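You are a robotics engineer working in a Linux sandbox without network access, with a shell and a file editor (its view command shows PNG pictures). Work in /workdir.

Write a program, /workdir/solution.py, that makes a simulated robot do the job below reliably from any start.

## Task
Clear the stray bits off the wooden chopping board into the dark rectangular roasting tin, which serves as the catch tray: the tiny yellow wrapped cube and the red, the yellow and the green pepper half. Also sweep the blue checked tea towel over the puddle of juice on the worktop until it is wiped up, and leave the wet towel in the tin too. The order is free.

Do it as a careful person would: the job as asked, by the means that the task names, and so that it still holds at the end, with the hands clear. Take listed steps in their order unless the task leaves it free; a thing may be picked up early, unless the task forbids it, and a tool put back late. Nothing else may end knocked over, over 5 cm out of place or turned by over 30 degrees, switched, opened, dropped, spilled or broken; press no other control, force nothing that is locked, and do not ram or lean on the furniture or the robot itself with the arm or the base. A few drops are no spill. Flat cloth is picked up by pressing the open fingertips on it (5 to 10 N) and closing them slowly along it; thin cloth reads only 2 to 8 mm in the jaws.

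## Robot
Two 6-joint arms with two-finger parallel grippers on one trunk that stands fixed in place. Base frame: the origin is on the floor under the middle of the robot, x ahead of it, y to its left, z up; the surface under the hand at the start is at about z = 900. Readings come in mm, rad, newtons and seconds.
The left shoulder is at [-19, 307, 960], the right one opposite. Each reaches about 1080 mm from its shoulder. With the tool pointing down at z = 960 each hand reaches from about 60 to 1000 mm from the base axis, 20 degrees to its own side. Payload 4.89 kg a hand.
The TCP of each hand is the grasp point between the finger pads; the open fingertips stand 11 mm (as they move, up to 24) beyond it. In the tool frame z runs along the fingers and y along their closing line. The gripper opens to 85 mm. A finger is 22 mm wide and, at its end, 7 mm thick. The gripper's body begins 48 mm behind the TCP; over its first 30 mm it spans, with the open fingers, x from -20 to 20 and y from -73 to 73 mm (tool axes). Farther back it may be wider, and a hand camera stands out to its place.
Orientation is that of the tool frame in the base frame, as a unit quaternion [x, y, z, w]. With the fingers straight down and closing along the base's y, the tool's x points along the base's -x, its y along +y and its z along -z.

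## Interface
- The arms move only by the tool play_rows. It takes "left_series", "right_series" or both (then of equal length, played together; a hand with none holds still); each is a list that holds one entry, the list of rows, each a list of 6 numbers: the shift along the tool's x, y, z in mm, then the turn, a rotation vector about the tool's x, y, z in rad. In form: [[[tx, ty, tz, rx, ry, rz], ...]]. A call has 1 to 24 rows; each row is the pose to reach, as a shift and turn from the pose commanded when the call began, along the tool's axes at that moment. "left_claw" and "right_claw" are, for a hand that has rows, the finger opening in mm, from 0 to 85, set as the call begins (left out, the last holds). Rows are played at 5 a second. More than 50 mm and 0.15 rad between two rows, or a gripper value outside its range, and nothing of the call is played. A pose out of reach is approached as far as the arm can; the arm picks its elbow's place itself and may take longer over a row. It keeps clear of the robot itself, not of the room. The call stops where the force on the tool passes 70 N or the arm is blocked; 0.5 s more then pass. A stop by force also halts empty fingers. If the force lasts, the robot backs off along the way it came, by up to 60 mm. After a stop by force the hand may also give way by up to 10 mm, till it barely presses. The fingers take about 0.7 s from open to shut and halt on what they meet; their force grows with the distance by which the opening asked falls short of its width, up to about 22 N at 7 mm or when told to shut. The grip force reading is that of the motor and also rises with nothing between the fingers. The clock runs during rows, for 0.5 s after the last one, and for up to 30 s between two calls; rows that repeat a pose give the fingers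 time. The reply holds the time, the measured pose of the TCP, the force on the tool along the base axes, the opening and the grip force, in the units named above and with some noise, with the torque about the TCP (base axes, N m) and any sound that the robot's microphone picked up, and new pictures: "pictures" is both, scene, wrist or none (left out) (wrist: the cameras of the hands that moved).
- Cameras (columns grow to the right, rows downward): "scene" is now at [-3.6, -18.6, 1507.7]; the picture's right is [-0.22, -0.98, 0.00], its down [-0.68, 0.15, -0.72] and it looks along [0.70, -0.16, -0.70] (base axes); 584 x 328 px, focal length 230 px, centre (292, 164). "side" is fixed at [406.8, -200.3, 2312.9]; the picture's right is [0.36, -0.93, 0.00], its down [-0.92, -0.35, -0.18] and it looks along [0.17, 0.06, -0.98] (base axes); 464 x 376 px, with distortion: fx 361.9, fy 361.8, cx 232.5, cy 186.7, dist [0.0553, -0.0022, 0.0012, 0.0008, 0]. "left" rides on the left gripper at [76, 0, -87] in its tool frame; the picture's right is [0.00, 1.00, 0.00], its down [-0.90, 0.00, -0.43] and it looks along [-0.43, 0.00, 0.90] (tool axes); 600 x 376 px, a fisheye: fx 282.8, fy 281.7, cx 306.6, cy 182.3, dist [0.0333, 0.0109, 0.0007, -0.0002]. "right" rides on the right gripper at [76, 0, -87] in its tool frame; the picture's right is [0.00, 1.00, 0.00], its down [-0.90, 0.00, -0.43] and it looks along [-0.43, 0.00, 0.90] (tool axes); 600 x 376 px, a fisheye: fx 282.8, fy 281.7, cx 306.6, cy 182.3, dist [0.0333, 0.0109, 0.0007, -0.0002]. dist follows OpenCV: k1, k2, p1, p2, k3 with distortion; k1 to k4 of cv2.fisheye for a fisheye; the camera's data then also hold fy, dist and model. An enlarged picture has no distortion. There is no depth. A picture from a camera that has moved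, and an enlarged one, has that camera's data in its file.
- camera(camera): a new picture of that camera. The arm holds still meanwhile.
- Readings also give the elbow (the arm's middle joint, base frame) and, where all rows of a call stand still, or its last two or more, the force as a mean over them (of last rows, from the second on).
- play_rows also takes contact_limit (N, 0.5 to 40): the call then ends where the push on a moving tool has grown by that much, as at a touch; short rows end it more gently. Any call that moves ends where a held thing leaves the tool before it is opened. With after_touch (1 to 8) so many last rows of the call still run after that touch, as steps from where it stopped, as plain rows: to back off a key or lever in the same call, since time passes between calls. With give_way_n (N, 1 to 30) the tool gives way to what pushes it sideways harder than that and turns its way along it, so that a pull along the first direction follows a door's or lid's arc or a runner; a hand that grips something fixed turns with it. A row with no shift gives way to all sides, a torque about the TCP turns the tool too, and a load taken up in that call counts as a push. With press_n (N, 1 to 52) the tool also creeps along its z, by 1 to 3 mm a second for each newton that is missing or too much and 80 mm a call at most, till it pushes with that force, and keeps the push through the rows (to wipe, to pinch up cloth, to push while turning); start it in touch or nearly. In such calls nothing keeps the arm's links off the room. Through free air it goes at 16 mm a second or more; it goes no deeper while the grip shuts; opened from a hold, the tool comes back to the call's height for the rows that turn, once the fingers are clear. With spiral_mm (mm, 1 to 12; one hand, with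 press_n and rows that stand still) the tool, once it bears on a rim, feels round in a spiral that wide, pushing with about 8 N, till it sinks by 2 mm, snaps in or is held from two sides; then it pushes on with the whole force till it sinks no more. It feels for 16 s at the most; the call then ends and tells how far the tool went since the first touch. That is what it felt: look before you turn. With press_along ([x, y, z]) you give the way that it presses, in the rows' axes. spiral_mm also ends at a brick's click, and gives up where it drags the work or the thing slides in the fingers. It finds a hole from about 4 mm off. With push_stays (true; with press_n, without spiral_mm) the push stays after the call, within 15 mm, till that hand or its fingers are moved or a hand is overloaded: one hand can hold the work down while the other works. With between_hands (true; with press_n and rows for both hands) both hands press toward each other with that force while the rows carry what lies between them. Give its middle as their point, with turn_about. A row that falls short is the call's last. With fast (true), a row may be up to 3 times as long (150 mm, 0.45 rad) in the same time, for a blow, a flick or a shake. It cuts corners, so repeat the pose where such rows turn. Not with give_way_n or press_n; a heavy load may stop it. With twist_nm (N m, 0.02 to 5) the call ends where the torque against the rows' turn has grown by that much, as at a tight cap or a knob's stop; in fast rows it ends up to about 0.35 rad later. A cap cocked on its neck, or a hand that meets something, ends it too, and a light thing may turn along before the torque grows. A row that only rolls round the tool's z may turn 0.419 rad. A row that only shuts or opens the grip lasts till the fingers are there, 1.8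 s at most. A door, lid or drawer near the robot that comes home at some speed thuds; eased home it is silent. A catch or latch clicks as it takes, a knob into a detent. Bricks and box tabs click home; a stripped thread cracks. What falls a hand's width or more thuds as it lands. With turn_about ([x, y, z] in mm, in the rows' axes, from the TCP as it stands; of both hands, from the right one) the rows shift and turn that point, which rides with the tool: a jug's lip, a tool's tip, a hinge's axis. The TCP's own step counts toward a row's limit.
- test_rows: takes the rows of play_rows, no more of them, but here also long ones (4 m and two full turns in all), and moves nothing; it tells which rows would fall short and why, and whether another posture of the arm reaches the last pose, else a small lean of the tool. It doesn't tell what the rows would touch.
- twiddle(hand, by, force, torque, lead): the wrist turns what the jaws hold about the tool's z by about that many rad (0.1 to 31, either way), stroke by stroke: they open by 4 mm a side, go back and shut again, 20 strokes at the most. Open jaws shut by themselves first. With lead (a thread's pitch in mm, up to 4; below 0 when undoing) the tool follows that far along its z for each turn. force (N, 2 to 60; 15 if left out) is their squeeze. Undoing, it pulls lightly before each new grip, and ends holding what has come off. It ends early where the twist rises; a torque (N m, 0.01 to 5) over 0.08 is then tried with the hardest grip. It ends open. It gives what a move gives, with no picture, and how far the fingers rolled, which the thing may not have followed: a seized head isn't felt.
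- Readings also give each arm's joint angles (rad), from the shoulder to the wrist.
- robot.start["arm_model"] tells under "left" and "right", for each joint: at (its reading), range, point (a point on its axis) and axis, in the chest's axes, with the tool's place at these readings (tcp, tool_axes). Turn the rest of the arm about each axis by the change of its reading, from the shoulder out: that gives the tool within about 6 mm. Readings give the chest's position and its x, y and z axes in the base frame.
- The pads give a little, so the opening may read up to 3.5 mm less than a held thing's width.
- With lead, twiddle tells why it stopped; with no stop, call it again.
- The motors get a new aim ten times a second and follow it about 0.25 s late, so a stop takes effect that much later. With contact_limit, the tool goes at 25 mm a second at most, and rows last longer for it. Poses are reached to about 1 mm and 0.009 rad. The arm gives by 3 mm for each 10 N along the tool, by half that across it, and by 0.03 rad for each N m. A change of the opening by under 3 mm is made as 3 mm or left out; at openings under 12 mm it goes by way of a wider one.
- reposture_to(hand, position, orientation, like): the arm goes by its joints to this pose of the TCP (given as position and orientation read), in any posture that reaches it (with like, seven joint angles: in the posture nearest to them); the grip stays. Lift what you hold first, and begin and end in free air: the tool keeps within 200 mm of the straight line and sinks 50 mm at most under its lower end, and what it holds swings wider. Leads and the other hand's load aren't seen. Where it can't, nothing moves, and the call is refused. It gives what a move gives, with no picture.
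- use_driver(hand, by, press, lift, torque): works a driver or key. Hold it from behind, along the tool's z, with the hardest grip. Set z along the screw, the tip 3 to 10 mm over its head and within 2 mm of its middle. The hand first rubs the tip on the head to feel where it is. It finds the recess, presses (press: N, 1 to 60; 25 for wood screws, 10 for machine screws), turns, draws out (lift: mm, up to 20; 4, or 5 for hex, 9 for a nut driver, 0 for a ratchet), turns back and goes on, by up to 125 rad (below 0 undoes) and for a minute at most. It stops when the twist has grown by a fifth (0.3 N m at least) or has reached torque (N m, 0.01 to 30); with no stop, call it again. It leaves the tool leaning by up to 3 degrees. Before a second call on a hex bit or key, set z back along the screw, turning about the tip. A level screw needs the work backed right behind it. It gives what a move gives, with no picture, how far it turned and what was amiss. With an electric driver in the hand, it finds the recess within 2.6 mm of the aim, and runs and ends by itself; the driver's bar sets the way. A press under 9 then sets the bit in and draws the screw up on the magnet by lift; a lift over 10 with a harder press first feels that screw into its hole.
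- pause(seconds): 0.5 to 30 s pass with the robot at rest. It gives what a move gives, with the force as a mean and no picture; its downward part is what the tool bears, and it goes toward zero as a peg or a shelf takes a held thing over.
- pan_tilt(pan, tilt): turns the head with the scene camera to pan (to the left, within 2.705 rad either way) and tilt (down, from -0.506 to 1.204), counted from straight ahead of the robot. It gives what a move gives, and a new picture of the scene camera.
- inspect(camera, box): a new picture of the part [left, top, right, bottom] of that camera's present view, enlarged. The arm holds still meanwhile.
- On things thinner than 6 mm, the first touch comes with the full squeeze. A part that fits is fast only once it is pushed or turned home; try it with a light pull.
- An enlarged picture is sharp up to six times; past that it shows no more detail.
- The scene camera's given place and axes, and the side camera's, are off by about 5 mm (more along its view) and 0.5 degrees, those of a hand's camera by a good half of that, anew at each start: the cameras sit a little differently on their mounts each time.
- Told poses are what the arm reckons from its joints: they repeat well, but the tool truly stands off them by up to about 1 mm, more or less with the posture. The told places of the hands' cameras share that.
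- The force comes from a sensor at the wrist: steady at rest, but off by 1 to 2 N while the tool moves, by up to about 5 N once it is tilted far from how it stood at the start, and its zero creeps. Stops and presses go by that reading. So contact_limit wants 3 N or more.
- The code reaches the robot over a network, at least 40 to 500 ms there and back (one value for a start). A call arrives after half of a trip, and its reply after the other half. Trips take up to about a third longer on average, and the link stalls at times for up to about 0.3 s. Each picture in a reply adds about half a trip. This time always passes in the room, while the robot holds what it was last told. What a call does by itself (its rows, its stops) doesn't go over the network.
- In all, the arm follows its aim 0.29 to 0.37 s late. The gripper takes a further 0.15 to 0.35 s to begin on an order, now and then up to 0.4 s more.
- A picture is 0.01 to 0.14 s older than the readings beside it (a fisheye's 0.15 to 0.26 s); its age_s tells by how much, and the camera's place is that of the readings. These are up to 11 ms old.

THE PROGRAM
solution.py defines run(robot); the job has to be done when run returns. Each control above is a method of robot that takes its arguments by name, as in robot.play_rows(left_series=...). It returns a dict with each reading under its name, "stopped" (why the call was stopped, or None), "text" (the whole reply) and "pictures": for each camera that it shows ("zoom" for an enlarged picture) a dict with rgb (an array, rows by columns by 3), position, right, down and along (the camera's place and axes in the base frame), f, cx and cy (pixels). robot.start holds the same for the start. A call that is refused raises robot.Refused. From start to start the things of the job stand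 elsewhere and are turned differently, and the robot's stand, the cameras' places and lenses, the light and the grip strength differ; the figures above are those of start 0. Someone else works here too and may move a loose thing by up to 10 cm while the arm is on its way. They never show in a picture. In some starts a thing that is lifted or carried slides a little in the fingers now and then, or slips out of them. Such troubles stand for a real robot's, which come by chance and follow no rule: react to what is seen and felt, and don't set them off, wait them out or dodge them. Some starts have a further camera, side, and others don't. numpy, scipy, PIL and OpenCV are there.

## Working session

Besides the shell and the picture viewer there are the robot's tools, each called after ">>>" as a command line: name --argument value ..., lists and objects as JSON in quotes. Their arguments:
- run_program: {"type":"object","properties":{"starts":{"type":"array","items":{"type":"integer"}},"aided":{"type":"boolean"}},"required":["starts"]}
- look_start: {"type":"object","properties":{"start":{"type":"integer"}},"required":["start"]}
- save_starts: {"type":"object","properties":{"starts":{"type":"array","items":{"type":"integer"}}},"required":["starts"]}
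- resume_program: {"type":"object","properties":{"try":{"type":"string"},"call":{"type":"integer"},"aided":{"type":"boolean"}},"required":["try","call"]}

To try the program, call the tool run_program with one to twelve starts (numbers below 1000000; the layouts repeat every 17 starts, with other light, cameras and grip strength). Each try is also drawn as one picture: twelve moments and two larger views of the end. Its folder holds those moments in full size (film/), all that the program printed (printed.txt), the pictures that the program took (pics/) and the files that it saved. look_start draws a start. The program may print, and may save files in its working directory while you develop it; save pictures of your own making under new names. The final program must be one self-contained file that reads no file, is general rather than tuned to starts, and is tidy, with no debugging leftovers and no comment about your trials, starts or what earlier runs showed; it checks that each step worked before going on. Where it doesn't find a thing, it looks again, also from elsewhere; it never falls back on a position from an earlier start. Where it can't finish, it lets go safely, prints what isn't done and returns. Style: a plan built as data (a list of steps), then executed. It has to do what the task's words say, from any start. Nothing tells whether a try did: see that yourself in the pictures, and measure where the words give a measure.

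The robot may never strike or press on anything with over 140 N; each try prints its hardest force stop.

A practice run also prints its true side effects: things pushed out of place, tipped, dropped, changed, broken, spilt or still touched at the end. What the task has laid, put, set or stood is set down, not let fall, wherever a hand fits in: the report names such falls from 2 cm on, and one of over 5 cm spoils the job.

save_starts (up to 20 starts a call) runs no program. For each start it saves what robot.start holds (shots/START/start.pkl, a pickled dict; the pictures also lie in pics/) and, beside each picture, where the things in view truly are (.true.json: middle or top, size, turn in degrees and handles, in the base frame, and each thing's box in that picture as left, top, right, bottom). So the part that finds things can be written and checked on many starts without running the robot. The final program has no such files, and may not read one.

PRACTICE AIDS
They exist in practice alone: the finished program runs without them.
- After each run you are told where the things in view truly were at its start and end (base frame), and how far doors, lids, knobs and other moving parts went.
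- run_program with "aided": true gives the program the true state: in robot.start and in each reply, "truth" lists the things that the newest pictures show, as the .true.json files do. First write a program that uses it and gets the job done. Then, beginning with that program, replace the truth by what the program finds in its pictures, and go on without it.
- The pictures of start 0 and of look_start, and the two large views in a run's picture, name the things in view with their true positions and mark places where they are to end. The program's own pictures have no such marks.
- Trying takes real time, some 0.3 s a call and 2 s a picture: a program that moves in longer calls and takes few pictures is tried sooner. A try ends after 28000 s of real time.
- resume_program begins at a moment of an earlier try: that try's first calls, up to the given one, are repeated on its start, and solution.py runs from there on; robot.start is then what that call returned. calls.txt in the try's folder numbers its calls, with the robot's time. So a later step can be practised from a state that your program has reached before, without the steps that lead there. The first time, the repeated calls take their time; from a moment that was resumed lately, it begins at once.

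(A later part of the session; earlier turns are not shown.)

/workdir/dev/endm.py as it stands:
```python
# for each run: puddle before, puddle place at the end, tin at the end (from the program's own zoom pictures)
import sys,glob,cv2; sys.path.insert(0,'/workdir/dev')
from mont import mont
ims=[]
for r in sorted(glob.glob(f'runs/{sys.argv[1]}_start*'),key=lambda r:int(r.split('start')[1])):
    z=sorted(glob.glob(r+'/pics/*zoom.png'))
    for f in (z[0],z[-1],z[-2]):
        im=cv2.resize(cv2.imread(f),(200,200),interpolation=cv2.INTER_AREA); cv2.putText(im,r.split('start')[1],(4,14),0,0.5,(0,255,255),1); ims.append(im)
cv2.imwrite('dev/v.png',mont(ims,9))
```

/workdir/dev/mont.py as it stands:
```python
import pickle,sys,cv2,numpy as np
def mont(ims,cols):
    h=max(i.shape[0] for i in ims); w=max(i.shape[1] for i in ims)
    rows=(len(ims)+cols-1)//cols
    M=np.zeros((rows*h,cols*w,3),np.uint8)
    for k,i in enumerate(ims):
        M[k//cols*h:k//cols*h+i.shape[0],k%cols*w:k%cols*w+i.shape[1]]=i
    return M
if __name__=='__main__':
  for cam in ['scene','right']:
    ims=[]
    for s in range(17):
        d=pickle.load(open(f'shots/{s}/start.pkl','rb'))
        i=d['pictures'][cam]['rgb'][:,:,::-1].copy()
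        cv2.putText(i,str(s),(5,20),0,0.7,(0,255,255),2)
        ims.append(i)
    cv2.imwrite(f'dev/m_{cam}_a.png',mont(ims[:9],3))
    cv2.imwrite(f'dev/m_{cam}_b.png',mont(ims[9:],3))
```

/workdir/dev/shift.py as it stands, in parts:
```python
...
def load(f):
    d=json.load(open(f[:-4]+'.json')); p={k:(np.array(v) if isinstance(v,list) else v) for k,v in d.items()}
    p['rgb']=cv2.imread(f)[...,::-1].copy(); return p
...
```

>>> run_program --starts '[116,117,118,119,120,121,122,123,124,125,126,127]'

```text
start 116: the program ran to its end; ended at 345 s after 147 calls; force stops 0; side effects: none; picture: runs/047_start116/film.png
truly, at the start (base frame, mm): green pepper half middle [772.0, -252.0, 936.0], turned 87.0 degrees; roasting tin middle [390.0, -250.0, 932.0], turned -90.0 degrees; red pepper half middle [590.0, -206.0, 934.0], turned 170.0 degrees; yellow pepper half middle [679.0, -233.0, 933.0], turned -5.0 degrees; stock cube middle [632.0, -477.0, 923.0], turned 53.0 degrees; tea towel middle [690.0, -682.0, 903.0], its own corners [[853.0, -802.0, 901.0], [851.0, -797.0, 903.0], [844.0, -798.0, 904.0], [839.0, -798.0, 906.0]], 26% lying open; spring onion middle [380.0, 148.0, 904.0], turned -90.0 degrees; spring onion middle [452.0, 197.0, 904.0], turned -90.0 degrees; oil bowl middle [717.0, -444.0, 937.0], turned -90.0 degrees; spring onion middle [425.0, 264.0, 905.0], turned -90.0 degrees; chopping board middle [698.0, -300.0, 909.0], turned -78.0 degrees
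truly, at the end (base frame, mm): green pepper half middle [342.0, -164.0, 922.0], turned 112.0 degrees; roasting tin middle [390.0, -250.0, 932.0], turned -90.0 degrees; red pepper half middle [335.0, -339.0, 920.0], turned -172.0 degrees; yellow pepper half middle [426.0, -168.0, 919.0], turned -5.0 degrees; stock cube middle [437.0, -341.0, 909.0], turned -1.0 degrees; tea towel middle [383.0, -253.0, 933.0], its own corners [[417.0, -190.0, 905.0], [408.0, -197.0, 907.0], [409.0, -204.0, 909.0], [409.0, -202.0, 910.0]], 10% lying open; spring onion middle [425.0, 264.0, 905.0], turned -90.0 degrees; teaspoon middle [410.0, 450.0, 907.0], turned -82.0 degrees; spring onion middle [452.0, 197.0, 904.0], turned -90.0 degrees; spring onion middle [380.0, 148.0, 904.0], turned -90.0 degrees; pastry brush middle [490.0, 470.0, 906.0], turned -75.0 degrees
truly, parts that move: kitchen scale tare button slides from 0 (shut) to 2 (open) mm: -0 at the start, -0 to -0 on the way, -0 at the end; right middle cupboard door turns from 0 (shut) to 108 (open) degrees: 0 at the start, 0 to 0 on the way, 0 at the end; top pan unit pan drawer slides from 0 (shut) to 475 (open) mm: 0 at the start, 0 to 0 on the way, 0 at the end
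The yellow cube was not caught by the fingers.
The job is done.

start 117: the program ran to its end; ended at 359 s after 146 calls; force stops 0; side effects: none; picture: runs/047_start117/film.png
truly, at the start (base frame, mm): green pepper half middle [767.0, -295.0, 936.0], turned -148.0 degrees; roasting tin middle [390.0, -250.0, 932.0], turned -90.0 degrees; red pepper half middle [601.0, -264.0, 934.0], turned 93.0 degrees; yellow pepper half middle [681.0, -179.0, 933.0], turned -90.0 degrees; stock cube middle [648.0, -372.0, 923.0], turned 171.0 degrees; tea towel middle [690.0, -682.0, 903.0], its own corners [[853.0, -802.0, 901.0], [851.0, -797.0, 903.0], [844.0, -798.0, 904.0], [840.0, -797.0, 906.0]], 26% lying open; spring onion middle [380.0, 148.0, 904.0], turned -90.0 degrees; spring onion middle [452.0, 197.0, 904.0], turned -90.0 degrees; spring onion middle [425.0, 264.0, 905.0], turned -90.0 degrees; chopping board middle [698.0, -300.0, 909.0], turned -78.0 degrees; oil bowl middle [717.0, -444.0, 937.0], turned -90.0 degrees; sea bream middle [712.0, -52.0, 920.0]; sea bream middle [725.0, 40.0, 919.0]
truly, at the end (base frame, mm): green pepper half middle [339.0, -168.0, 922.0], turned -171.0 degrees; roasting tin middle [390.0, -250.0, 932.0], turned -90.0 degrees; red pepper half middle [343.0, -346.0, 920.0], turned 68.0 degrees; yellow pepper half middle [421.0, -165.0, 919.0], turned -93.0 degrees; stock cube middle [430.0, -344.0, 909.0], turned 88.0 degrees; tea towel middle [398.0, -258.0, 936.0], its own corners [[504.0, -348.0, 906.0], [405.0, -219.0, 906.0], [411.0, -184.0, 915.0], [429.0, -146.0, 916.0]], 12% lying open; spring onion middle [425.0, 264.0, 905.0], turned -90.0 degrees; teaspoon middle [410.0, 450.0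, 907.0], turned -82.0 degrees; spring onion middle [452.0, 197.0, 904.0], turned -90.0 degrees; spring onion middle [380.0, 148.0, 904.0], turned -90.0 degrees; pastry brush middle [490.0, 470.0, 906.0], turned -75.0 degrees
truly, parts that move: kitchen scale tare button slides from 0 (shut) to 2 (open) mm: -0 at the start, -0 to -0 on the way, -0 at the end; right middle cupboard door turns from 0 (shut) to 108 (open) degrees: 0 at the start, 0 to 0 on the way, 0 at the end; top pan unit pan drawer slides from 0 (shut) to 475 (open) mm: 0 at the start, 0 to 0 on the way, 0 at the end
The red pepper half was not caught by the fingers.
The job is done.

start 118: the program ran to its end; ended at 312 s after 145 calls; force stops 0; side effects: none; picture: runs/047_start118/film.png
truly, at the start (base frame, mm): green pepper half middle [817.0, -295.0, 936.0], turned -148.0 degrees; roasting tin middle [436.0, -250.0, 932.0], turned -90.0 degrees; red pepper half middle [665.0, -300.0, 934.0], turned -57.0 degrees; yellow pepper half middle [649.0, -190.0, 933.0], turned 82.0 degrees; stock cube middle [686.0, -479.0, 923.0], turned -5.0 degrees; tea towel middle [740.0, -682.0, 903.0], its own corners [[903.0, -802.0, 901.0], [901.0, -797.0, 903.0], [894.0, -798.0, 904.0], [889.0, -798.0, 906.0]], 26% lying open; spring onion middle [430.0, 148.0, 904.0], turned -90.0 degrees; spring onion middle [502.0, 197.0, 904.0], turned -90.0 degrees; spring onion middle [475.0, 264.0, 905.0], turned -90.0 degrees
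truly, at the end (base frame, mm): green pepper half middle [381.0, -175.0, 922.0], turned -67.0 degrees; roasting tin middle [436.0, -250.0, 932.0], turned -90.0 degrees; red pepper half middle [379.0, -338.0, 920.0], turned -112.0 degrees; yellow pepper half middle [471.0, -170.0, 919.0], turned 92.0 degrees; stock cube middle [485.0, -352.0, 909.0], turned -6.0 degrees; tea towel middle [431.0, -256.0, 933.0], its own corners [[405.0, -185.0, 905.0], [471.0, -159.0, 917.0], [480.0, -170.0, 930.0], [483.0, -169.0, 936.0]], 12% lying open; spring onion middle [475.0, 264.0, 905.0], turned -90.0 degrees; teaspoon middle [460.0, 450.0, 907.0], turned -82.0 degrees; spring onion middle [502.0, 197.0, 904.0], turned -90.0 degrees; spring onion middle [430.0, 148.0, 904.0], turned -90.0 degrees; pastry brush middle [540.0, 470.0, 906.0], turned -75.0 degrees
truly, parts that move: kitchen scale tare button slides from 0 (shut) to 2 (open) mm: -0 at the start, -0 to -0 on the way, -0 at the end; right middle cupboard door turns from 0 (shut) to 108 (open) degrees: 0 at the start, 0 to 0 on the way, 0 at the end; top pan unit pan drawer slides from 0 (shut) to 475 (open) mm: 0 at the start, 0 to 0 on the way, 0 at the end
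The green pepper half was not caught by the fingers.
The job is done.

start 119: the program ran to its end; ended at 289 s after 132 calls; force stops 0; side effects: none; picture: runs/047_start119/film.png
truly, at the start (base frame, mm): green pepper half middle [767.0, -295.0, 936.0], turned -148.0 degrees; roasting tin middle [390.0, -250.0, 932.0], turned -90.0 degrees; red pepper half middle [636.0, -342.0, 934.0], turned -148.0 degrees; yellow pepper half middle [681.0, -179.0, 933.0], turned -90.0 degrees; stock cube middle [610.0, -200.0, 923.0], turned -80.0 degrees; tea towel middle [690.0, -682.0, 903.0], its own corners [[853.0, -802.0, 901.0], [851.0, -797.0, 903.0], [844.0, -798.0, 904.0], [840.0, -797.0, 906.0]], 26% lying open; spring onion middle [380.0, 148.0, 904.0], turned -90.0 degrees; spring onion middle [452.0, 197.0, 904.0], turned -90.0 degrees; spring onion middle [425.0, 264.0, 905.0], turned -90.0 degrees; chopping board middle [698.0, -300.0, 909.0], turned -78.0 degrees; oil bowl middle [717.0, -444.0, 937.0], turned -90.0 degrees
truly, at the end (base frame, mm): green pepper half middle [319.0, -202.0, 922.0], turned -165.0 degrees; roasting tin middle [390.0, -250.0, 932.0], turned -90.0 degrees; red pepper half middle [339.0, -334.0, 920.0], turned -112.0 degrees; yellow pepper half middle [421.0, -170.0, 919.0], turned -80.0 degrees; stock cube middle [431.0, -347.0, 909.0], turned -92.0 degrees; tea towel middle [391.0, -245.0, 936.0], its own corners [[379.0, -198.0, 922.0], [407.0, -139.0, 933.0], [407.0, -144.0, 934.0], [419.0, -156.0, 925.0]], 13% lying open; spring onion middle [425.0, 264.0, 905.0], turned -90.0 degrees; teaspoon middle [410.0, 450.0, 907.0], turned -82.0 degrees; spring onion middle [452.0, 197.0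, 904.0], turned -90.0 degrees; spring onion middle [380.0, 148.0, 904.0], turned -90.0 degrees; pastry brush middle [490.0, 470.0, 906.0], turned -75.0 degrees
truly, parts that move: kitchen scale tare button slides from 0 (shut) to 2 (open) mm: -0 at the start, -0 to -0 on the way, -0 at the end; right middle cupboard door turns from 0 (shut) to 108 (open) degrees: 0 at the start, 0 to 0 on the way, 0 at the end; top pan unit pan drawer slides from 0 (shut) to 475 (open) mm: 0 at the start, 0 to 0 on the way, 0 at the end
The job is done.

start 120: the program ran to its end; ended at 304 s after 131 calls; force stops 0; side effects: none; picture: runs/047_start120/film.png
truly, at the start (base frame, mm): green pepper half middle [776.0, -237.0, 936.0], turned 97.0 degrees; roasting tin middle [390.0, -250.0, 932.0], turned -90.0 degrees; red pepper half middle [681.0, -309.0, 934.0], turned -97.0 degrees; yellow pepper half middle [681.0, -179.0, 933.0], turned -90.0 degrees; stock cube middle [612.0, -167.0, 923.0], turned -97.0 degrees; tea towel middle [690.0, -682.0, 903.0], its own corners [[853.0, -802.0, 901.0], [851.0, -797.0, 903.0], [844.0, -798.0, 904.0], [840.0, -797.0, 906.0]], 26% lying open; spring onion middle [380.0, 148.0, 904.0], turned -90.0 degrees; spring onion middle [452.0, 197.0, 904.0], turned -90.0 degrees; spring onion middle [425.0, 264.0, 905.0], turned -90.0 degrees; chopping board middle [698.0, -300.0, 909.0], turned -78.0 degrees; oil bowl middle [717.0, -444.0, 937.0], turned -90.0 degrees
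truly, at the end (base frame, mm): green pepper half middle [338.0, -163.0, 922.0], turned 111.0 degrees; roasting tin middle [390.0, -250.0, 932.0], turned -90.0 degrees; red pepper half middle [338.0, -335.0, 920.0], turned -112.0 degrees; yellow pepper half middle [424.0, -167.0, 919.0], turned -93.0 degrees; stock cube middle [429.0, -340.0, 909.0], turned -89.0 degrees; tea towel middle [385.0, -267.0, 934.0], its own corners [[463.0, -321.0, 905.0], [425.0, -177.0, 941.0], [428.0, -174.0, 943.0], [433.0, -181.0, 941.0]], 11% lying open; spring onion middle [425.0, 264.0, 905.0], turned -90.0 degrees; teaspoon middle [410.0, 450.0, 907.0], turned -82.0 degrees; spring onion middle [452.0, 197.0, 904.0], turned -90.0 degrees; spring onion middle [380.0, 148.0, 904.0], turned -90.0 degrees; pastry brush middle [490.0, 470.0, 906.0], turned -75.0 degrees
truly, parts that move: kitchen scale tare button slides from 0 (shut) to 2 (open) mm: -0 at the start, -0 to -0 on the way, -0 at the end; right middle cupboard door turns from 0 (shut) to 108 (open) degrees: 0 at the start, 0 to 0 on the way, 0 at the end; top pan unit pan drawer slides from 0 (shut) to 475 (open) mm: 0 at the start, 0 to 0 on the way, 0 at the end
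The job is done.

start 121: the program ran to its end; ended at 277 s after 129 calls; force stops 0; side effects: none; picture: runs/047_start121/film.png
truly, at the start (base frame, mm): green pepper half middle [769.0, -227.0, 936.0], turned 174.0 degrees; roasting tin middle [390.0, -200.0, 932.0], turned -90.0 degrees; red pepper half middle [635.0, -251.0, 934.0], turned 135.0 degrees; yellow pepper half middle [588.0, -153.0, 933.0], turned 2.0 degrees; stock cube middle [644.0, -343.0, 923.0], turned 73.0 degrees; tea towel middle [690.0, -632.0, 903.0], its own corners [[853.0, -752.0, 901.0], [851.0, -747.0, 903.0], [844.0, -748.0, 904.0], [839.0, -748.0, 906.0]], 26% lying open; oil bowl middle [717.0, -394.0, 937.0], turned -90.0 degrees; chopping board middle [698.0, -250.0, 909.0], turned -78.0 degrees; spring onion middle [380.0, 198.0, 904.0], turned -90.0 degrees; spring onion middle [452.0, 247.0, 904.0], turned -90.0 degrees; spring onion middle [425.0, 314.0, 905.0], turned -90.0 degrees; wrapped cucumber middle [876.0, -359.0, 937.0], turned -158.0 degrees; sea bream middle [712.0, -2.0, 920.0]
truly, at the end (base frame, mm): green pepper half middle [339.0, -119.0, 922.0], turned -170.0 degrees; roasting tin middle [390.0, -200.0, 932.0], turned -90.0 degrees; red pepper half middle [344.0, -296.0, 920.0], turned 68.0 degrees; yellow pepper half middle [422.0, -118.0, 919.0], turned 2.0 degrees; stock cube middle [429.0, -290.0, 909.0], turned 1.0 degrees; tea towel middle [385.0, -218.0, 935.0], its own corners [[498.0, -304.0, 905.0], [427.0, -166.0, 919.0], [417.0, -165.0, 912.0], [427.0, -168.0, 924.0]], 12% lying open; spring onion middle [425.0, 314.0, 905.0], turned -90.0 degrees; spring onion middle [452.0, 247.0, 904.0], turned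 -90.0 degrees; spring onion middle [380.0, 198.0, 904.0], turned -90.0 degrees; teaspoon middle [410.0, 500.0, 907.0], turned -82.0 degrees
truly, parts that move: kitchen scale tare button slides from 0 (shut) to 2 (open) mm: -0 at the start, -0 to -0 on the way, -0 at the end; right middle cupboard door turns from 0 (shut) to 108 (open) degrees: 0 at the start, 0 to 0 on the way, 0 at the end; top pan unit pan drawer slides from 0 (shut) to 475 (open) mm: 0 at the start, 0 to 0 on the way, 0 at the end
The job is done.

start 122: the program ran to its end; ended at 280 s after 132 calls; force stops 0; side effects: none; picture: runs/047_start122/film.png
truly, at the start (base frame, mm): green pepper half middle [767.0, -295.0, 936.0], turned -148.0 degrees; roasting tin middle [390.0, -250.0, 932.0], turned -90.0 degrees; red pepper half middle [625.0, -319.0, 934.0], turned 31.0 degrees; yellow pepper half middle [593.0, -198.0, 933.0], turned -86.0 degrees; stock cube middle [644.0, -439.0, 923.0], turned 101.0 degrees; tea towel middle [690.0, -682.0, 903.0], its own corners [[853.0, -802.0, 901.0], [851.0, -797.0, 903.0], [844.0, -798.0, 904.0], [840.0, -797.0, 906.0]], 26% lying open; oil bowl middle [717.0, -444.0, 937.0], turned -90.0 degrees; chopping board middle [698.0, -300.0, 909.0], turned -78.0 degrees; spring onion middle [380.0, 148.0, 904.0], turned -90.0 degrees; spring onion middle [452.0, 197.0, 904.0], turned -90.0 degrees; spring onion middle [425.0, 264.0, 905.0], turned -90.0 degrees; wrapped cucumber middle [876.0, -409.0, 937.0], turned -158.0 degrees
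truly, at the end (base frame, mm): green pepper half middle [335.0, -163.0, 922.0], turned -170.0 degrees; roasting tin middle [390.0, -250.0, 932.0], turned -90.0 degrees; red pepper half middle [343.0, -343.0, 920.0], turned 68.0 degrees; yellow pepper half middle [420.0, -165.0, 919.0], turned -94.0 degrees; stock cube middle [426.0, -337.0, 909.0], turned 91.0 degrees; tea towel middle [369.0, -264.0, 930.0], its own corners [[355.0, -191.0, 956.0], [363.0, -197.0, 948.0], [384.0, -184.0, 941.0], [386.0, -185.0, 936.0]], 10% lying open; spring onion middle [425.0, 264.0, 905.0], turned -90.0 degrees; teaspoon middle [410.0, 450.0, 907.0], turned -82.0 degrees; spring onion middle [452.0, 197.0, 904.0], turned -90.0 degrees; spring onion middle [380.0, 148.0, 904.0], turned -90.0 degrees; pastry brush middle [490.0, 470.0, 906.0], turned -75.0 degrees
truly, parts that move: kitchen scale tare button slides from 0 (shut) to 2 (open) mm: -0 at the start, -0 to -0 on the way, -0 at the end; right middle cupboard door turns from 0 (shut) to 108 (open) degrees: 0 at the start, 0 to 0 on the way, 0 at the end; top pan unit pan drawer slides from 0 (shut) to 475 (open) mm: 0 at the start, 0 to 0 on the way, 0 at the end
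The job is done.

start 123: the program ran to its end; ended at 305 s after 143 calls; force stops 0; side effects: none; picture: runs/047_start123/film.png
truly, at the start (base frame, mm): green pepper half middle [767.0, -295.0, 936.0], turned -148.0 degrees; roasting tin middle [390.0, -250.0, 932.0], turned -90.0 degrees; red pepper half middle [617.0, -335.0, 934.0], turned -97.0 degrees; yellow pepper half middle [681.0, -179.0, 933.0], turned -90.0 degrees; stock cube middle [578.0, -242.0, 923.0], turned 17.0 degrees; tea towel middle [690.0, -682.0, 903.0], its own corners [[853.0, -802.0, 901.0], [851.0, -797.0, 903.0], [844.0, -798.0, 904.0], [840.0, -797.0, 906.0]], 26% lying open; spring onion middle [380.0, 148.0, 904.0], turned -90.0 degrees; spring onion middle [452.0, 197.0, 904.0], turned -90.0 degrees; spring onion middle [425.0, 264.0, 905.0], turned -90.0 degrees; sea bream middle [725.0, 40.0, 919.0]; sea bream middle [712.0, -52.0, 920.0]; baking dish middle [745.0, -4.0, 931.0], turned -82.0 degrees; top sea bream middle [787.0, -24.0, 928.0]; oil bowl middle [717.0, -444.0, 937.0], turned -90.0 degrees; chopping board middle [698.0, -300.0, 909.0], turned -78.0 degrees
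truly, at the end (base frame, mm): green pepper half middle [338.0, -169.0, 922.0], turned -167.0 degrees; roasting tin middle [390.0, -250.0, 932.0], turned -90.0 degrees; red pepper half middle [330.0, -336.0, 920.0], turned -112.0 degrees; yellow pepper half middle [428.0, -168.0, 919.0], turned -88.0 degrees; stock cube middle [426.0, -342.0, 909.0], turned 0.0 degrees; tea towel middle [382.0, -261.0, 937.0], its own corners [[447.0, -358.0, 905.0], [428.0, -205.0, 921.0], [426.0, -208.0, 916.0], [432.0, -201.0, 921.0]], 11% lying open; spring onion middle [425.0, 264.0, 905.0], turned -90.0 degrees; teaspoon middle [410.0, 450.0, 907.0], turned -82.0 degrees; spring onion middle [452.0, 197.0, 904.0], turned -90.0 degrees; spring onion middle [380.0, 148.0, 904.0], turned -90.0 degrees; pastry brush middle [490.0, 470.0, 906.0], turned -75.0 degrees
truly, parts that move: kitchen scale tare button slides from 0 (shut) to 2 (open) mm: -0 at the start, -0 to -0 on the way, -0 at the end; right middle cupboard door turns from 0 (shut) to 108 (open) degrees: 0 at the start, 0 to 0 on the way, 0 at the end; top pan unit pan drawer slides from 0 (shut) to 475 (open) mm: 0 at the start, 0 to 0 on the way, 0 at the end
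The green pepper half slipped out of the fingers.
The job is done.

start 124: the program ran to its end; ended at 305 s after 145 calls; force stops 0; side effects: none; picture: runs/047_start124/film.png
truly, at the start (base frame, mm): green pepper half middle [767.0, -295.0, 936.0], turned -148.0 degrees; roasting tin middle [390.0, -250.0, 932.0], turned -90.0 degrees; red pepper half middle [621.0, -319.0, 934.0], turned 145.0 degrees; yellow pepper half middle [681.0, -179.0, 933.0], turned -90.0 degrees; stock cube middle [630.0, -485.0, 923.0], turned 109.0 degrees; tea towel middle [690.0, -682.0, 903.0], its own corners [[853.0, -802.0, 901.0], [851.0, -797.0, 903.0], [844.0, -798.0, 904.0], [840.0, -797.0, 906.0]], 26% lying open; spring onion middle [380.0, 148.0, 904.0], turned -90.0 degrees; oil bowl middle [717.0, -444.0, 937.0], turned -90.0 degrees; spring onion middle [452.0, 197.0, 904.0], turned -90.0 degrees; spring onion middle [425.0, 264.0, 905.0], turned -90.0 degrees; chopping board middle [698.0, -300.0, 909.0], turned -78.0 degrees
truly, at the end (base frame, mm): green pepper half middle [340.0, -167.0, 922.0], turned -167.0 degrees; roasting tin middle [390.0, -250.0, 932.0], turned -90.0 degrees; red pepper half middle [335.0, -334.0, 920.0], turned 149.0 degrees; yellow pepper half middle [425.0, -166.0, 919.0], turned -93.0 degrees; stock cube middle [438.0, -340.0, 909.0], turned -177.0 degrees; tea towel middle [381.0, -259.0, 934.0], its own corners [[352.0, -198.0, 906.0], [401.0, -194.0, 905.0], [419.0, -194.0, 905.0], [434.0, -211.0, 910.0]], 11% lying open; spring onion middle [425.0, 264.0, 905.0], turned -90.0 degrees; teaspoon middle [410.0, 450.0, 907.0], turned -82.0 degrees; spring onion middle [452.0, 197.0, 904.0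], turned -90.0 degrees; spring onion middle [380.0, 148.0, 904.0], turned -90.0 degrees; pastry brush middle [490.0, 470.0, 906.0], turned -75.0 degrees
truly, parts that move: kitchen scale tare button slides from 0 (shut) to 2 (open) mm: -0 at the start, -0 to -0 on the way, -0 at the end; right middle cupboard door turns from 0 (shut) to 108 (open) degrees: 0 at the start, 0 to 0 on the way, 0 at the end; top pan unit pan drawer slides from 0 (shut) to 475 (open) mm: 0 at the start, 0 to 0 on the way, 0 at the end
The yellow pepper half was not caught by the fingers.
The job is done.

start 125: the program ran to its end; ended at 295 s after 130 calls; force stops 0; side effects: none; picture: runs/047_start125/film.png
truly, at the start (base frame, mm): green pepper half middle [767.0, -295.0, 936.0], turned -148.0 degrees; roasting tin middle [390.0, -250.0, 932.0], turned -90.0 degrees; red pepper half middle [638.0, -281.0, 934.0], turned 95.0 degrees; yellow pepper half middle [596.0, -188.0, 933.0], turned -90.0 degrees; stock cube middle [639.0, -354.0, 923.0], turned -45.0 degrees; tea towel middle [690.0, -682.0, 903.0], its own corners [[853.0, -802.0, 901.0], [851.0, -797.0, 903.0], [844.0, -798.0, 904.0], [839.0, -798.0, 906.0]], 26% lying open; oil bowl middle [717.0, -444.0, 937.0], turned -90.0 degrees; spring onion middle [380.0, 148.0, 904.0], turned -90.0 degrees; chopping board middle [698.0, -300.0, 909.0], turned -78.0 degrees; spring onion middle [452.0, 197.0, 904.0], turned -90.0 degrees; spring onion middle [425.0, 264.0, 905.0], turned -90.0 degrees
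truly, at the end (base frame, mm): green pepper half middle [342.0, -168.0, 922.0], turned -171.0 degrees; roasting tin middle [390.0, -250.0, 932.0], turned -90.0 degrees; red pepper half middle [346.0, -341.0, 920.0], turned 9.0 degrees; yellow pepper half middle [432.0, -169.0, 919.0], turned -89.0 degrees; stock cube middle [429.0, -342.0, 909.0], turned 2.0 degrees; tea towel middle [388.0, -262.0, 935.0], its own corners [[504.0, -330.0, 907.0], [401.0, -216.0, 905.0], [424.0, -214.0, 905.0], [422.0, -214.0, 907.0]], 12% lying open; spring onion middle [425.0, 264.0, 905.0], turned -90.0 degrees; teaspoon middle [410.0, 450.0, 907.0], turned -82.0 degrees; spring onion middle [452.0, 197.0, 904.0], turned -90.0 degrees; spring onion middle [380.0, 148.0, 904.0], turned -90.0 degrees; pastry brush middle [490.0, 470.0, 906.0], turned -75.0 degrees
truly, parts that move: kitchen scale tare button slides from 0 (shut) to 2 (open) mm: -0 at the start, -0 to -0 on the way, -0 at the end; right middle cupboard door turns from 0 (shut) to 108 (open) degrees: 0 at the start, 0 to 0 on the way, 0 at the end; top pan unit pan drawer slides from 0 (shut) to 475 (open) mm: 0 at the start, 0 to 0 on the way, 0 at the end
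The job is done.

start 126: the program ran to its end; ended at 304 s after 132 calls; force stops 0; side effects: none; picture: runs/047_start126/film.png
truly, at the start (base frame, mm): green pepper half middle [767.0, -295.0, 936.0], turned -148.0 degrees; roasting tin middle [390.0, -250.0, 932.0], turned -90.0 degrees; red pepper half middle [627.0, -335.0, 934.0], turned -122.0 degrees; yellow pepper half middle [651.0, -200.0, 933.0], turned 116.0 degrees; stock cube middle [636.0, -458.0, 923.0], turned -168.0 degrees; tea towel middle [690.0, -682.0, 903.0], its own corners [[853.0, -802.0, 901.0], [851.0, -797.0, 903.0], [844.0, -798.0, 904.0], [840.0, -797.0, 906.0]], 26% lying open; spring onion middle [380.0, 148.0, 904.0], turned -90.0 degrees; spring onion middle [452.0, 197.0, 904.0], turned -90.0 degrees; spring onion middle [425.0, 264.0, 905.0], turned -90.0 degrees; sea bream middle [725.0, 40.0, 919.0]; sea bream middle [712.0, -52.0, 920.0]; baking dish middle [745.0, -4.0, 931.0], turned -82.0 degrees; oil bowl middle [717.0, -444.0, 937.0], turned -90.0 degrees; chopping board middle [698.0, -300.0, 909.0], turned -78.0 degrees; top sea bream middle [787.0, -24.0, 928.0]
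truly, at the end (base frame, mm): green pepper half middle [340.0, -167.0, 922.0], turned -172.0 degrees; roasting tin middle [390.0, -250.0, 932.0], turned -90.0 degrees; red pepper half middle [336.0, -334.0, 920.0], turned -113.0 degrees; yellow pepper half middle [422.0, -167.0, 919.0], turned 91.0 degrees; stock cube middle [427.0, -340.0, 909.0], turned -179.0 degrees; tea towel middle [394.0, -253.0, 937.0], its own corners [[504.0, -336.0, 906.0], [473.0, -179.0, 927.0], [469.0, -187.0, 927.0], [476.0, -197.0, 918.0]], 12% lying open; spring onion middle [425.0, 264.0, 905.0], turned -90.0 degrees; teaspoon middle [410.0, 450.0, 907.0], turned -82.0 degrees; spring onion middle [452.0, 197.0, 904.0], turned -90.0 degrees; spring onion middle [380.0, 148.0, 904.0], turned -90.0 degrees; pastry brush middle [490.0, 470.0, 906.0], turned -75.0 degrees
truly, parts that move: kitchen scale tare button slides from 0 (shut) to 2 (open) mm: -0 at the start, -0 to -0 on the way, -0 at the end; right middle cupboard door turns from 0 (shut) to 108 (open) degrees: 0 at the start, 0 to 0 on the way, 0 at the end; top pan unit pan drawer slides from 0 (shut) to 475 (open) mm: 0 at the start, 0 to 0 on the way, 0 at the end
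The job is done.

start 127: the program ran to its end; ended at 292 s after 130 calls; force stops 0; side effects: none; picture: runs/047_start127/film.png
truly, at the start (base frame, mm): green pepper half middle [817.0, -395.0, 936.0], turned -148.0 degrees; roasting tin middle [436.0, -349.0, 932.0], turned -90.0 degrees; red pepper half middle [690.0, -431.0, 934.0], turned -149.0 degrees; yellow pepper half middle [776.0, -284.0, 933.0], turned 176.0 degrees; stock cube middle [665.0, -343.0, 923.0], turned -127.0 degrees; tea towel middle [740.0, -782.0, 903.0], its own corners [[903.0, -902.0, 901.0], [901.0, -897.0, 903.0], [894.0, -898.0, 904.0], [890.0, -897.0, 906.0]], 26% lying open; spring onion middle [430.0, 48.0, 904.0], turned -90.0 degrees; spring onion middle [502.0, 97.0, 904.0], turned -90.0 degrees; spring onion middle [475.0, 164.0, 905.0], turned -90.0 degrees; oil bowl middle [767.0, -544.0, 937.0], turned -90.0 degrees; chopping board middle [748.0, -400.0, 909.0], turned -78.0 degrees
truly, at the end (base frame, mm): green pepper half middle [386.0, -268.0, 922.0], turned -168.0 degrees; roasting tin middle [436.0, -349.0, 932.0], turned -90.0 degrees; red pepper half middle [386.0, -436.0, 920.0], turned -115.0 degrees; yellow pepper half middle [474.0, -267.0, 919.0], turned 90.0 degrees; stock cube middle [475.0, -439.0, 909.0], turned -180.0 degrees; tea towel middle [430.0, -362.0, 935.0], its own corners [[545.0, -425.0, 905.0], [445.0, -299.0, 908.0], [448.0, -297.0, 910.0], [447.0, -291.0, 905.0]], 12% lying open; teaspoon middle [460.0, 350.0, 907.0], turned -82.0 degrees; pastry brush middle [540.0, 370.0, 906.0], turned -75.0 degrees; spring onion middle [475.0, 164.0, 905.0], turned -90.0 degrees
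truly, parts that move: kitchen scale tare button slides from 0 (shut) to 2 (open) mm: -0 at the start, -0 to -0 on the way, -0 at the end; right middle cupboard door turns from 0 (shut) to 108 (open) degrees: 0 at the start, 0 to 0 on the way, 0 at the end; top pan unit pan drawer slides from 0 (shut) to 475 (open) mm: 0 at the start, 0 to 0 on the way, 0 at the end
The job is done.
```

```bash
cd /workdir && diff solution.py dev/solution_v047.py && echo same && wc -l solution.py && python dev/endm.py 047; ls; ls dev | head -100
```

```text
same
1253 solution.py
__pycache__
dev
pics
runs
shots
solution.py
start0
__pycache__
around.py
audit.py
base.py
calchk.py
calsens.py
cands.pkl
cur.py
e1.py
e2.py
e20.py
e21.py
e22.py
e3.py
e4.py
endm.py
grip1.py
grip2.py
grip3.py
grip4.py
grip5.py
head4.py
head5.py
headchk.py
headjit.py
headjit2.py
headjit3.py
headtest.py
headtest2.py
m_right_a.png
m_right_b.png
m_scene_a.png
m_scene_b.png
mkstress.py
mm.py
mont.py
ortho.py
p1_v013.py
p1_v025.py
p1_v028.py
p1_vision.py
p2_job.py
p2_job_v1.py
p2_v013.py
p2_v016.py
p2_v025.py
p2_v028.py
peek.py
pkm.py
shift.py
solution_v016.py
solution_v025.py
solution_v028.py
solution_v046.py
solution_v047.py
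stress.py
summ.py
t1.py
t10.py
t11.py
t12.py
t2.py
t20.py
t21.py
t22.py
t23.py
t24.py
t3.py
t4.py
t5.py
t6.py
t7.py
t8.py
t9.py
touch.py
touch2.py
trace.py
v.png
v007.py
v1.py
v2.png
v2.py
v3.py
v4.py
wipe_h.py
zm.py
```

```bash
cd /workdir && cat dev/endm.py; echo ------; cat dev/zm.py; echo ------; cat dev/shift.py
```

```text
# for each run: puddle before, puddle place at the end, tin at the end (from the program's own zoom pictures)
import sys,glob,cv2; sys.path.insert(0,'/workdir/dev')
from mont import mont
ims=[]
for r in sorted(glob.glob(f'runs/{sys.argv[1]}_start*'),key=lambda r:int(r.split('start')[1])):
    z=sorted(glob.glob(r+'/pics/*zoom.png'))
    for f in (z[0],z[-1],z[-2]):
        im=cv2.resize(cv2.imread(f),(200,200),interpolation=cv2.INTER_AREA); cv2.putText(im,r.split('start')[1],(4,14),0,0.5,(0,255,255),1); ims.append(im)
cv2.imwrite('dev/v.png',mont(ims,9))
------
# zm.py RUN start:first-last ... : zoom pictures of tries in order (index among the zooms)
import sys,glob,cv2,os; sys.path.insert(0,'/workdir/dev')
from mont import mont
ims=[]; cols=int(sys.argv[2])
for spec in sys.argv[3:]:
    s,r=spec.split(':'); z=sorted(glob.glob(f'runs/{sys.argv[1]}_start{s}/pics/*zoom.png'))
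    for part in r.split(','):
        a,_,b=part.partition('-')
        for k in range(int(a),int(b or a)+1):
            im=cv2.resize(cv2.imread(z[k]),(260,260),interpolation=cv2.INTER_AREA)
            cv2.putText(im,f'{s}:{k} #{os.path.basename(z[k])[:3]}',(4,16),0,0.55,(0,255,255),2); ims.append(im)
cv2.imwrite('dev/v.png',mont(ims,cols))
------
import sys,glob,json,cv2,numpy as np; sys.path.insert(0,'/workdir/dev')
import importlib.util
sp=importlib.util.spec_from_file_location('S','/workdir/solution.py'); S=importlib.util.module_from_spec(sp); sys.modules['S']=S; sp.loader.exec_module(S)
def load(f):
    d=json.load(open(f[:-4]+'.json')); p={k:(np.array(v) if isinstance(v,list) else v) for k,v in d.items()}
    p['rgb']=cv2.imread(f)[...,::-1].copy(); return p
if __name__=='__main__':
    run=sys.argv[1]
    for spec in sys.argv[2:]:
        s,name,ks=spec.split(':'); z=sorted(glob.glob(f'runs/{run}_start{s}/pics/*zoom.png')); cs=[]
        for k in ks.split(','):
            v=S.TopView(load(z[int(k)]),(680,-300),300,918)
            cs+= [b.centre for b in S.find_bits(v,lambda p:918) if b.name.startswith(name) and b.full_size and b.centre[0]>540][:1]
        print(s,name,np.round(cs),round(S.distance(cs[0],cs[-1])))
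```

View /workdir/dev/v.png

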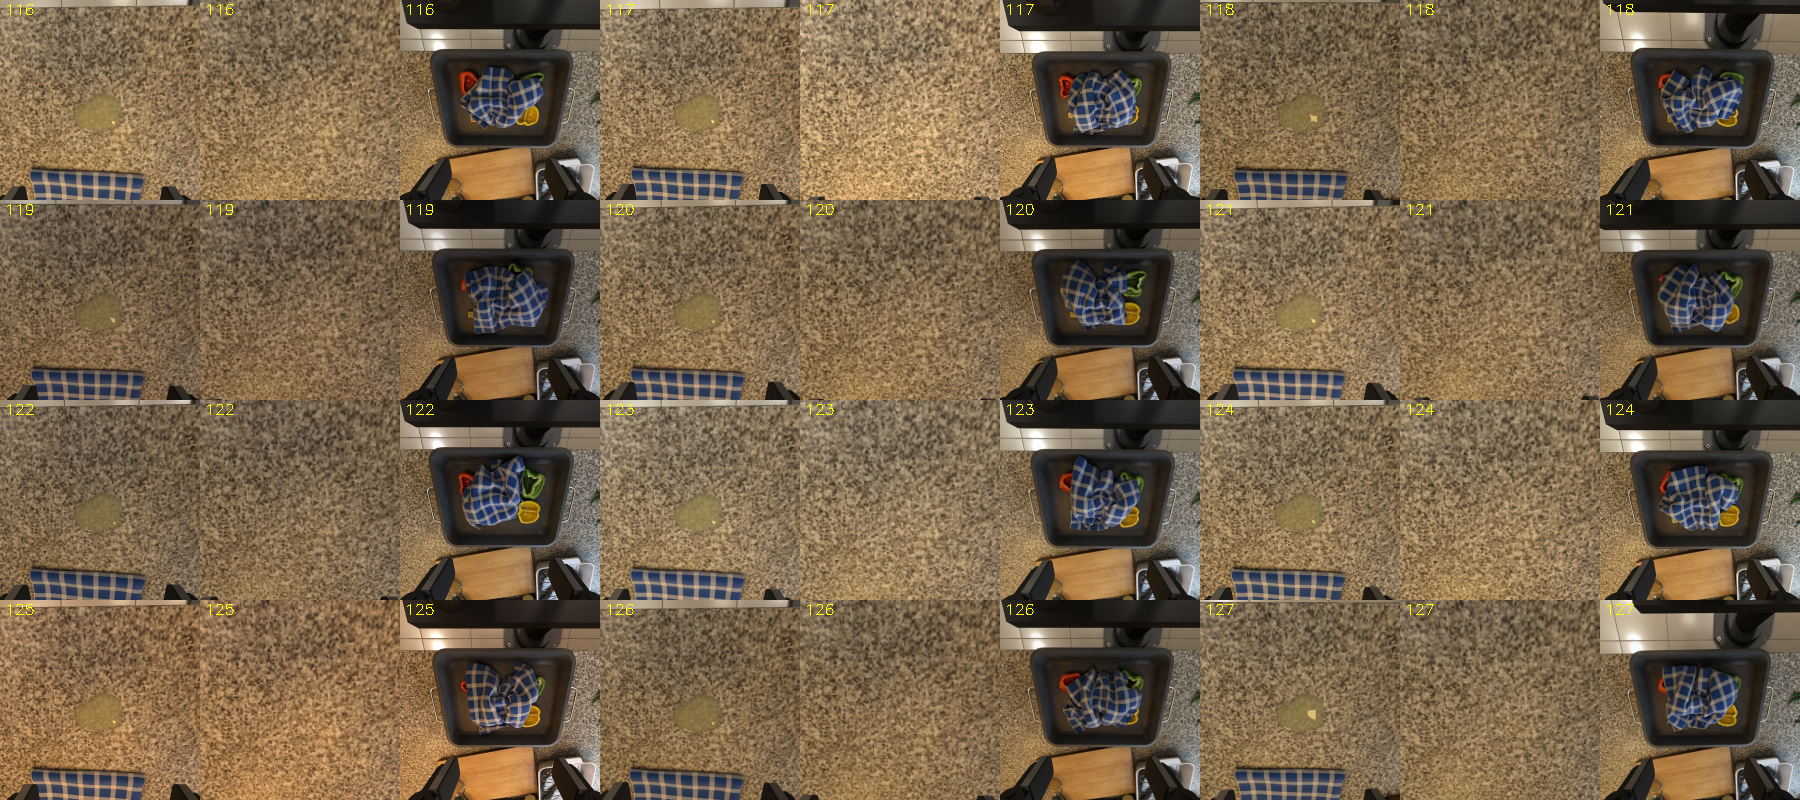

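```bash
cd /workdir && for s in 116 117 118 123 124; do echo "=== $s"; cat runs/047_start$s/printed.txt; ls runs/047_start$s; done
```

```text
=== 116
The yellow cube was not caught by the fingers.
The job is done.
calls.txt
film
film.png
pics
printed.txt
solution.py
=== 117
The red pepper half was not caught by the fingers.
The job is done.
calls.txt
film
film.png
pics
printed.txt
solution.py
=== 118
The green pepper half was not caught by the fingers.
The job is done.
calls.txt
film
film.png
pics
printed.txt
solution.py
=== 123
The green pepper half slipped out of the fingers.
The job is done.
calls.txt
film
film.png
pics
printed.txt
solution.py
=== 124
The yellow pepper half was not caught by the fingers.
The job is done.
calls.txt
film
film.png
pics
printed.txt
solution.py
```

```bash
cd /workdir && for s in 116 117 118 123 124; do ls runs/047_start$s/pics/*zoom.png | wc -l; done; python dev/zm.py 047 7 123:0-20; cut -c1-220 runs/047_start123/calls.txt | sed -n 1,140p
```

```text
27
27
26
26
27
1 2.9 s play_rows
2 5.2 s play_rows
3 5.3 s camera
4 9.2 s play_rows
5 9.3 s camera
6 13.2 s play_rows
7 13.2 s inspect
8 16.6 s play_rows
9 16.7 s inspect
10 20.1 s play_rows
11 20.1 s inspect
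12 23.5 s play_rows
13 23.6 s inspect
14 27.5 s play_rows
15 27.6 s inspect
16 29.5 s pan_tilt
17 29.6 s camera
18 33.2 s play_rows
19 33.3 s inspect
20 36.4 s play_rows
21 36.5 s inspect
22 39.4 s play_rows
23 39.5 s inspect
24 40.7 s play_rows
25 45.7 s play_rows
26 47.0 s play_rows
27 48.2 s play_rows
28 49.3 s play_rows
29 50.6 s play_rows
30 52.9 s play_rows
31 55.6 s play_rows
32 55.7 s camera
33 62.0 s play_rows
34 63.7 s play_rows
35 66.0 s play_rows
36 68.9 s play_rows
37 69.0 s inspect
38 72.5 s play_rows
39 72.6 s inspect
40 75.5 s play_rows
41 75.6 s inspect
42 76.9 s play_rows
43 81.9 s play_rows
44 83.2 s play_rows
45 84.5 s play_rows
46 86.2 s play_rows
47 87.5 s play_rows
48 90.0 s play_rows
49 93.5 s play_rows
50 93.6 s camera
51 99.9 s play_rows
52 101.8 s play_rows
53 104.1 s play_rows
54 107.0 s play_rows
55 107.1 s inspect
56 110.7 s play_rows
57 110.8 s inspect
58 113.8 s play_rows
59 114.0 s inspect
60 115.2 s play_rows
61 120.3 s play_rows
62 121.5 s play_rows
63 122.7 s play_rows
64 124.0 s play_rows
65 125.3 s play_rows
66 127.6 s play_rows
67 130.9 s play_rows
68 131.0 s camera
69 137.5 s play_rows
70 139.3 s play_rows
71 141.6 s play_rows
72 144.5 s play_rows
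73 144.7 s inspect
74 148.7 s play_rows
75 148.8 s inspect
76 151.7 s play_rows
77 151.8 s inspect
78 153.1 s play_rows
79 158.2 s play_rows
80 159.3 s play_rows
81 160.6 s play_rows
82 161.9 s play_rows
83 164.2 s play_rows
84 166.1 s play_rows
85 167.8 s play_rows
86 170.5 s play_rows
87 170.6 s inspect
88 173.5 s play_rows
89 173.6 s inspect
90 174.9 s play_rows
91 180.0 s play_rows
92 181.3 s play_rows
93 182.4 s play_rows
94 183.7 s play_rows
95 186.1 s play_rows
96 189.8 s play_rows
97 189.8 s camera
98 196.4 s play_rows
99 198.3 s play_rows
100 200.6 s play_rows
101 203.5 s play_rows
102 203.6 s inspect
103 207.2 s play_rows
104 207.2 s inspect
105 210.8 s play_rows
106 210.9 s inspect
107 215.4 s play_rows
108 216.7 s play_rows
109 216.8 s inspect
110 219.6 s play_rows
111 219.7 s camera
112 226.6 s play_rows
113 228.1 s play_rows
114 230.0 s play_rows
115 232.3 s play_rows
116 234.4 s play_rows
117 237.3 s play_rows
118 239.4 s play_rows
119 241.3 s play_rows
120 241.4 s camera
121 246.1 s play_rows
122 248.9 s play_rows
123 251.8 s play_rows
124 254.8 s play_rows
125 257.7 s play_rows
126 260.6 s play_rows
127 263.5 s play_rows
128 268.0 s play_rows
129 273.5 s play_rows
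130 274.4 s play_rows
131 274.5 s inspect
132 278.9 s play_rows
133 279.0 s camera
134 283.0 s play_rows
135 287.3 s play_rows
136 289.4 s play_rows
137 291.5 s play_rows
138 293.6 s play_rows
139 297.4 s play_rows
140 297.6 s inspect
```

View /workdir/dev/v.png

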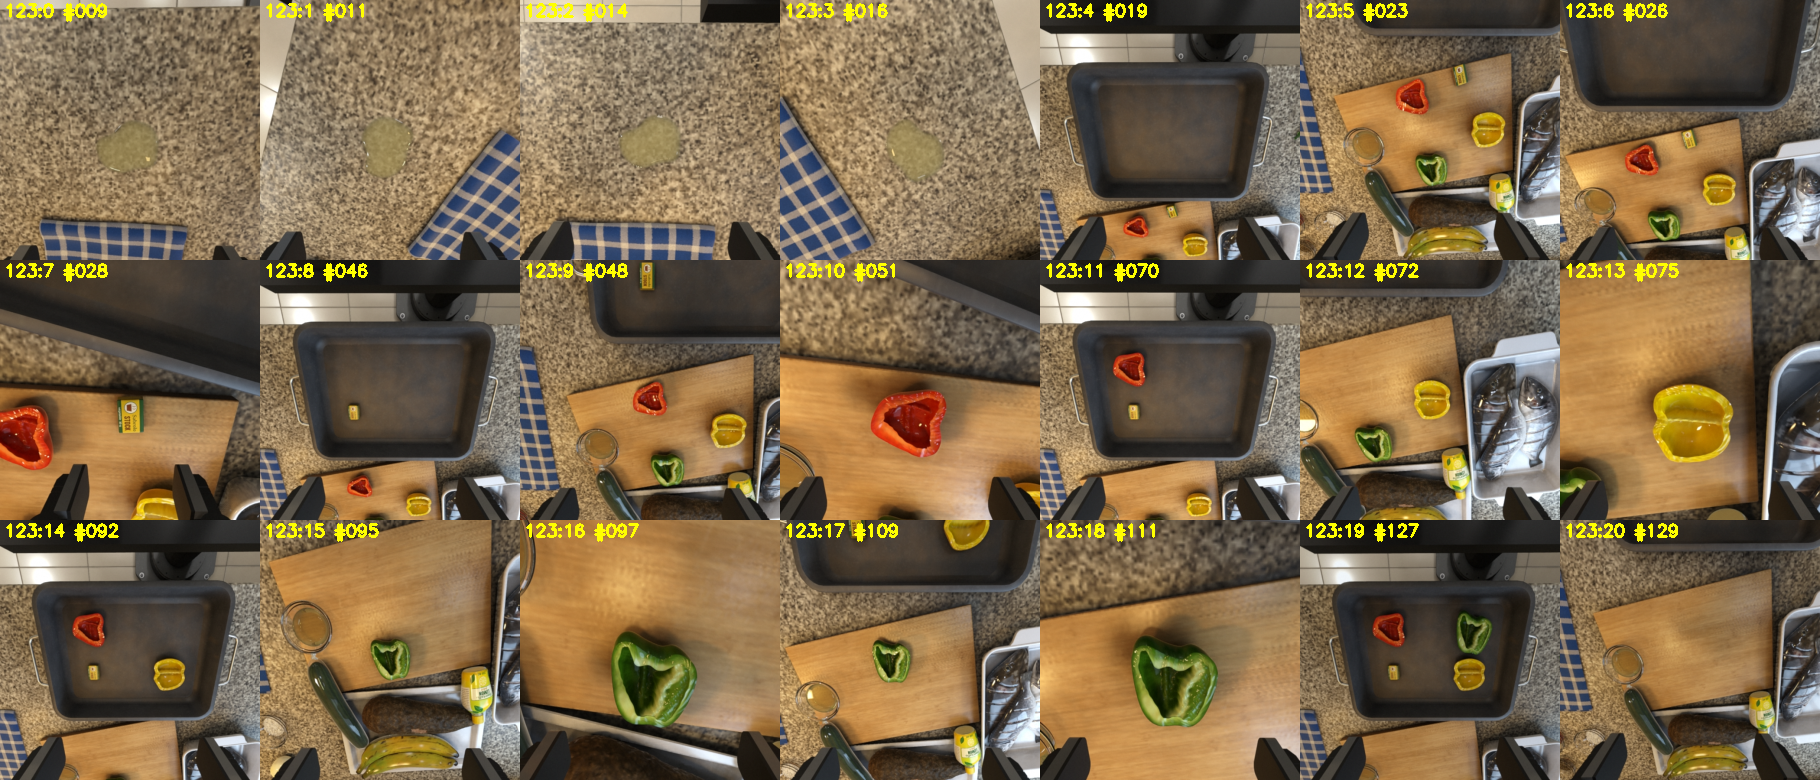

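```bash
cd /workdir && python dev/zm.py 047 7 116:5-11 117:8-14 118:14-20 124:11-17; python dev/shift.py 047 123:green:15,17; for f in runs/047_start123/pics/10[0-8]_*.json; do python - "$f" <<'E'
import json,sys
d=json.load(open(sys.argv[1])); print(sys.argv[1].split('/')[-1], d.get('position'))
E
done
```

```text
123 green [[ 771. -297.]
 [ 639. -292.]] 132Traceback (most recent call last):
  File "<stdin>", line 2, in <module>
FileNotFoundError: [Errno 2] No such file or directory: 'runs/047_start123/pics/10[0-8]_*.json'
```

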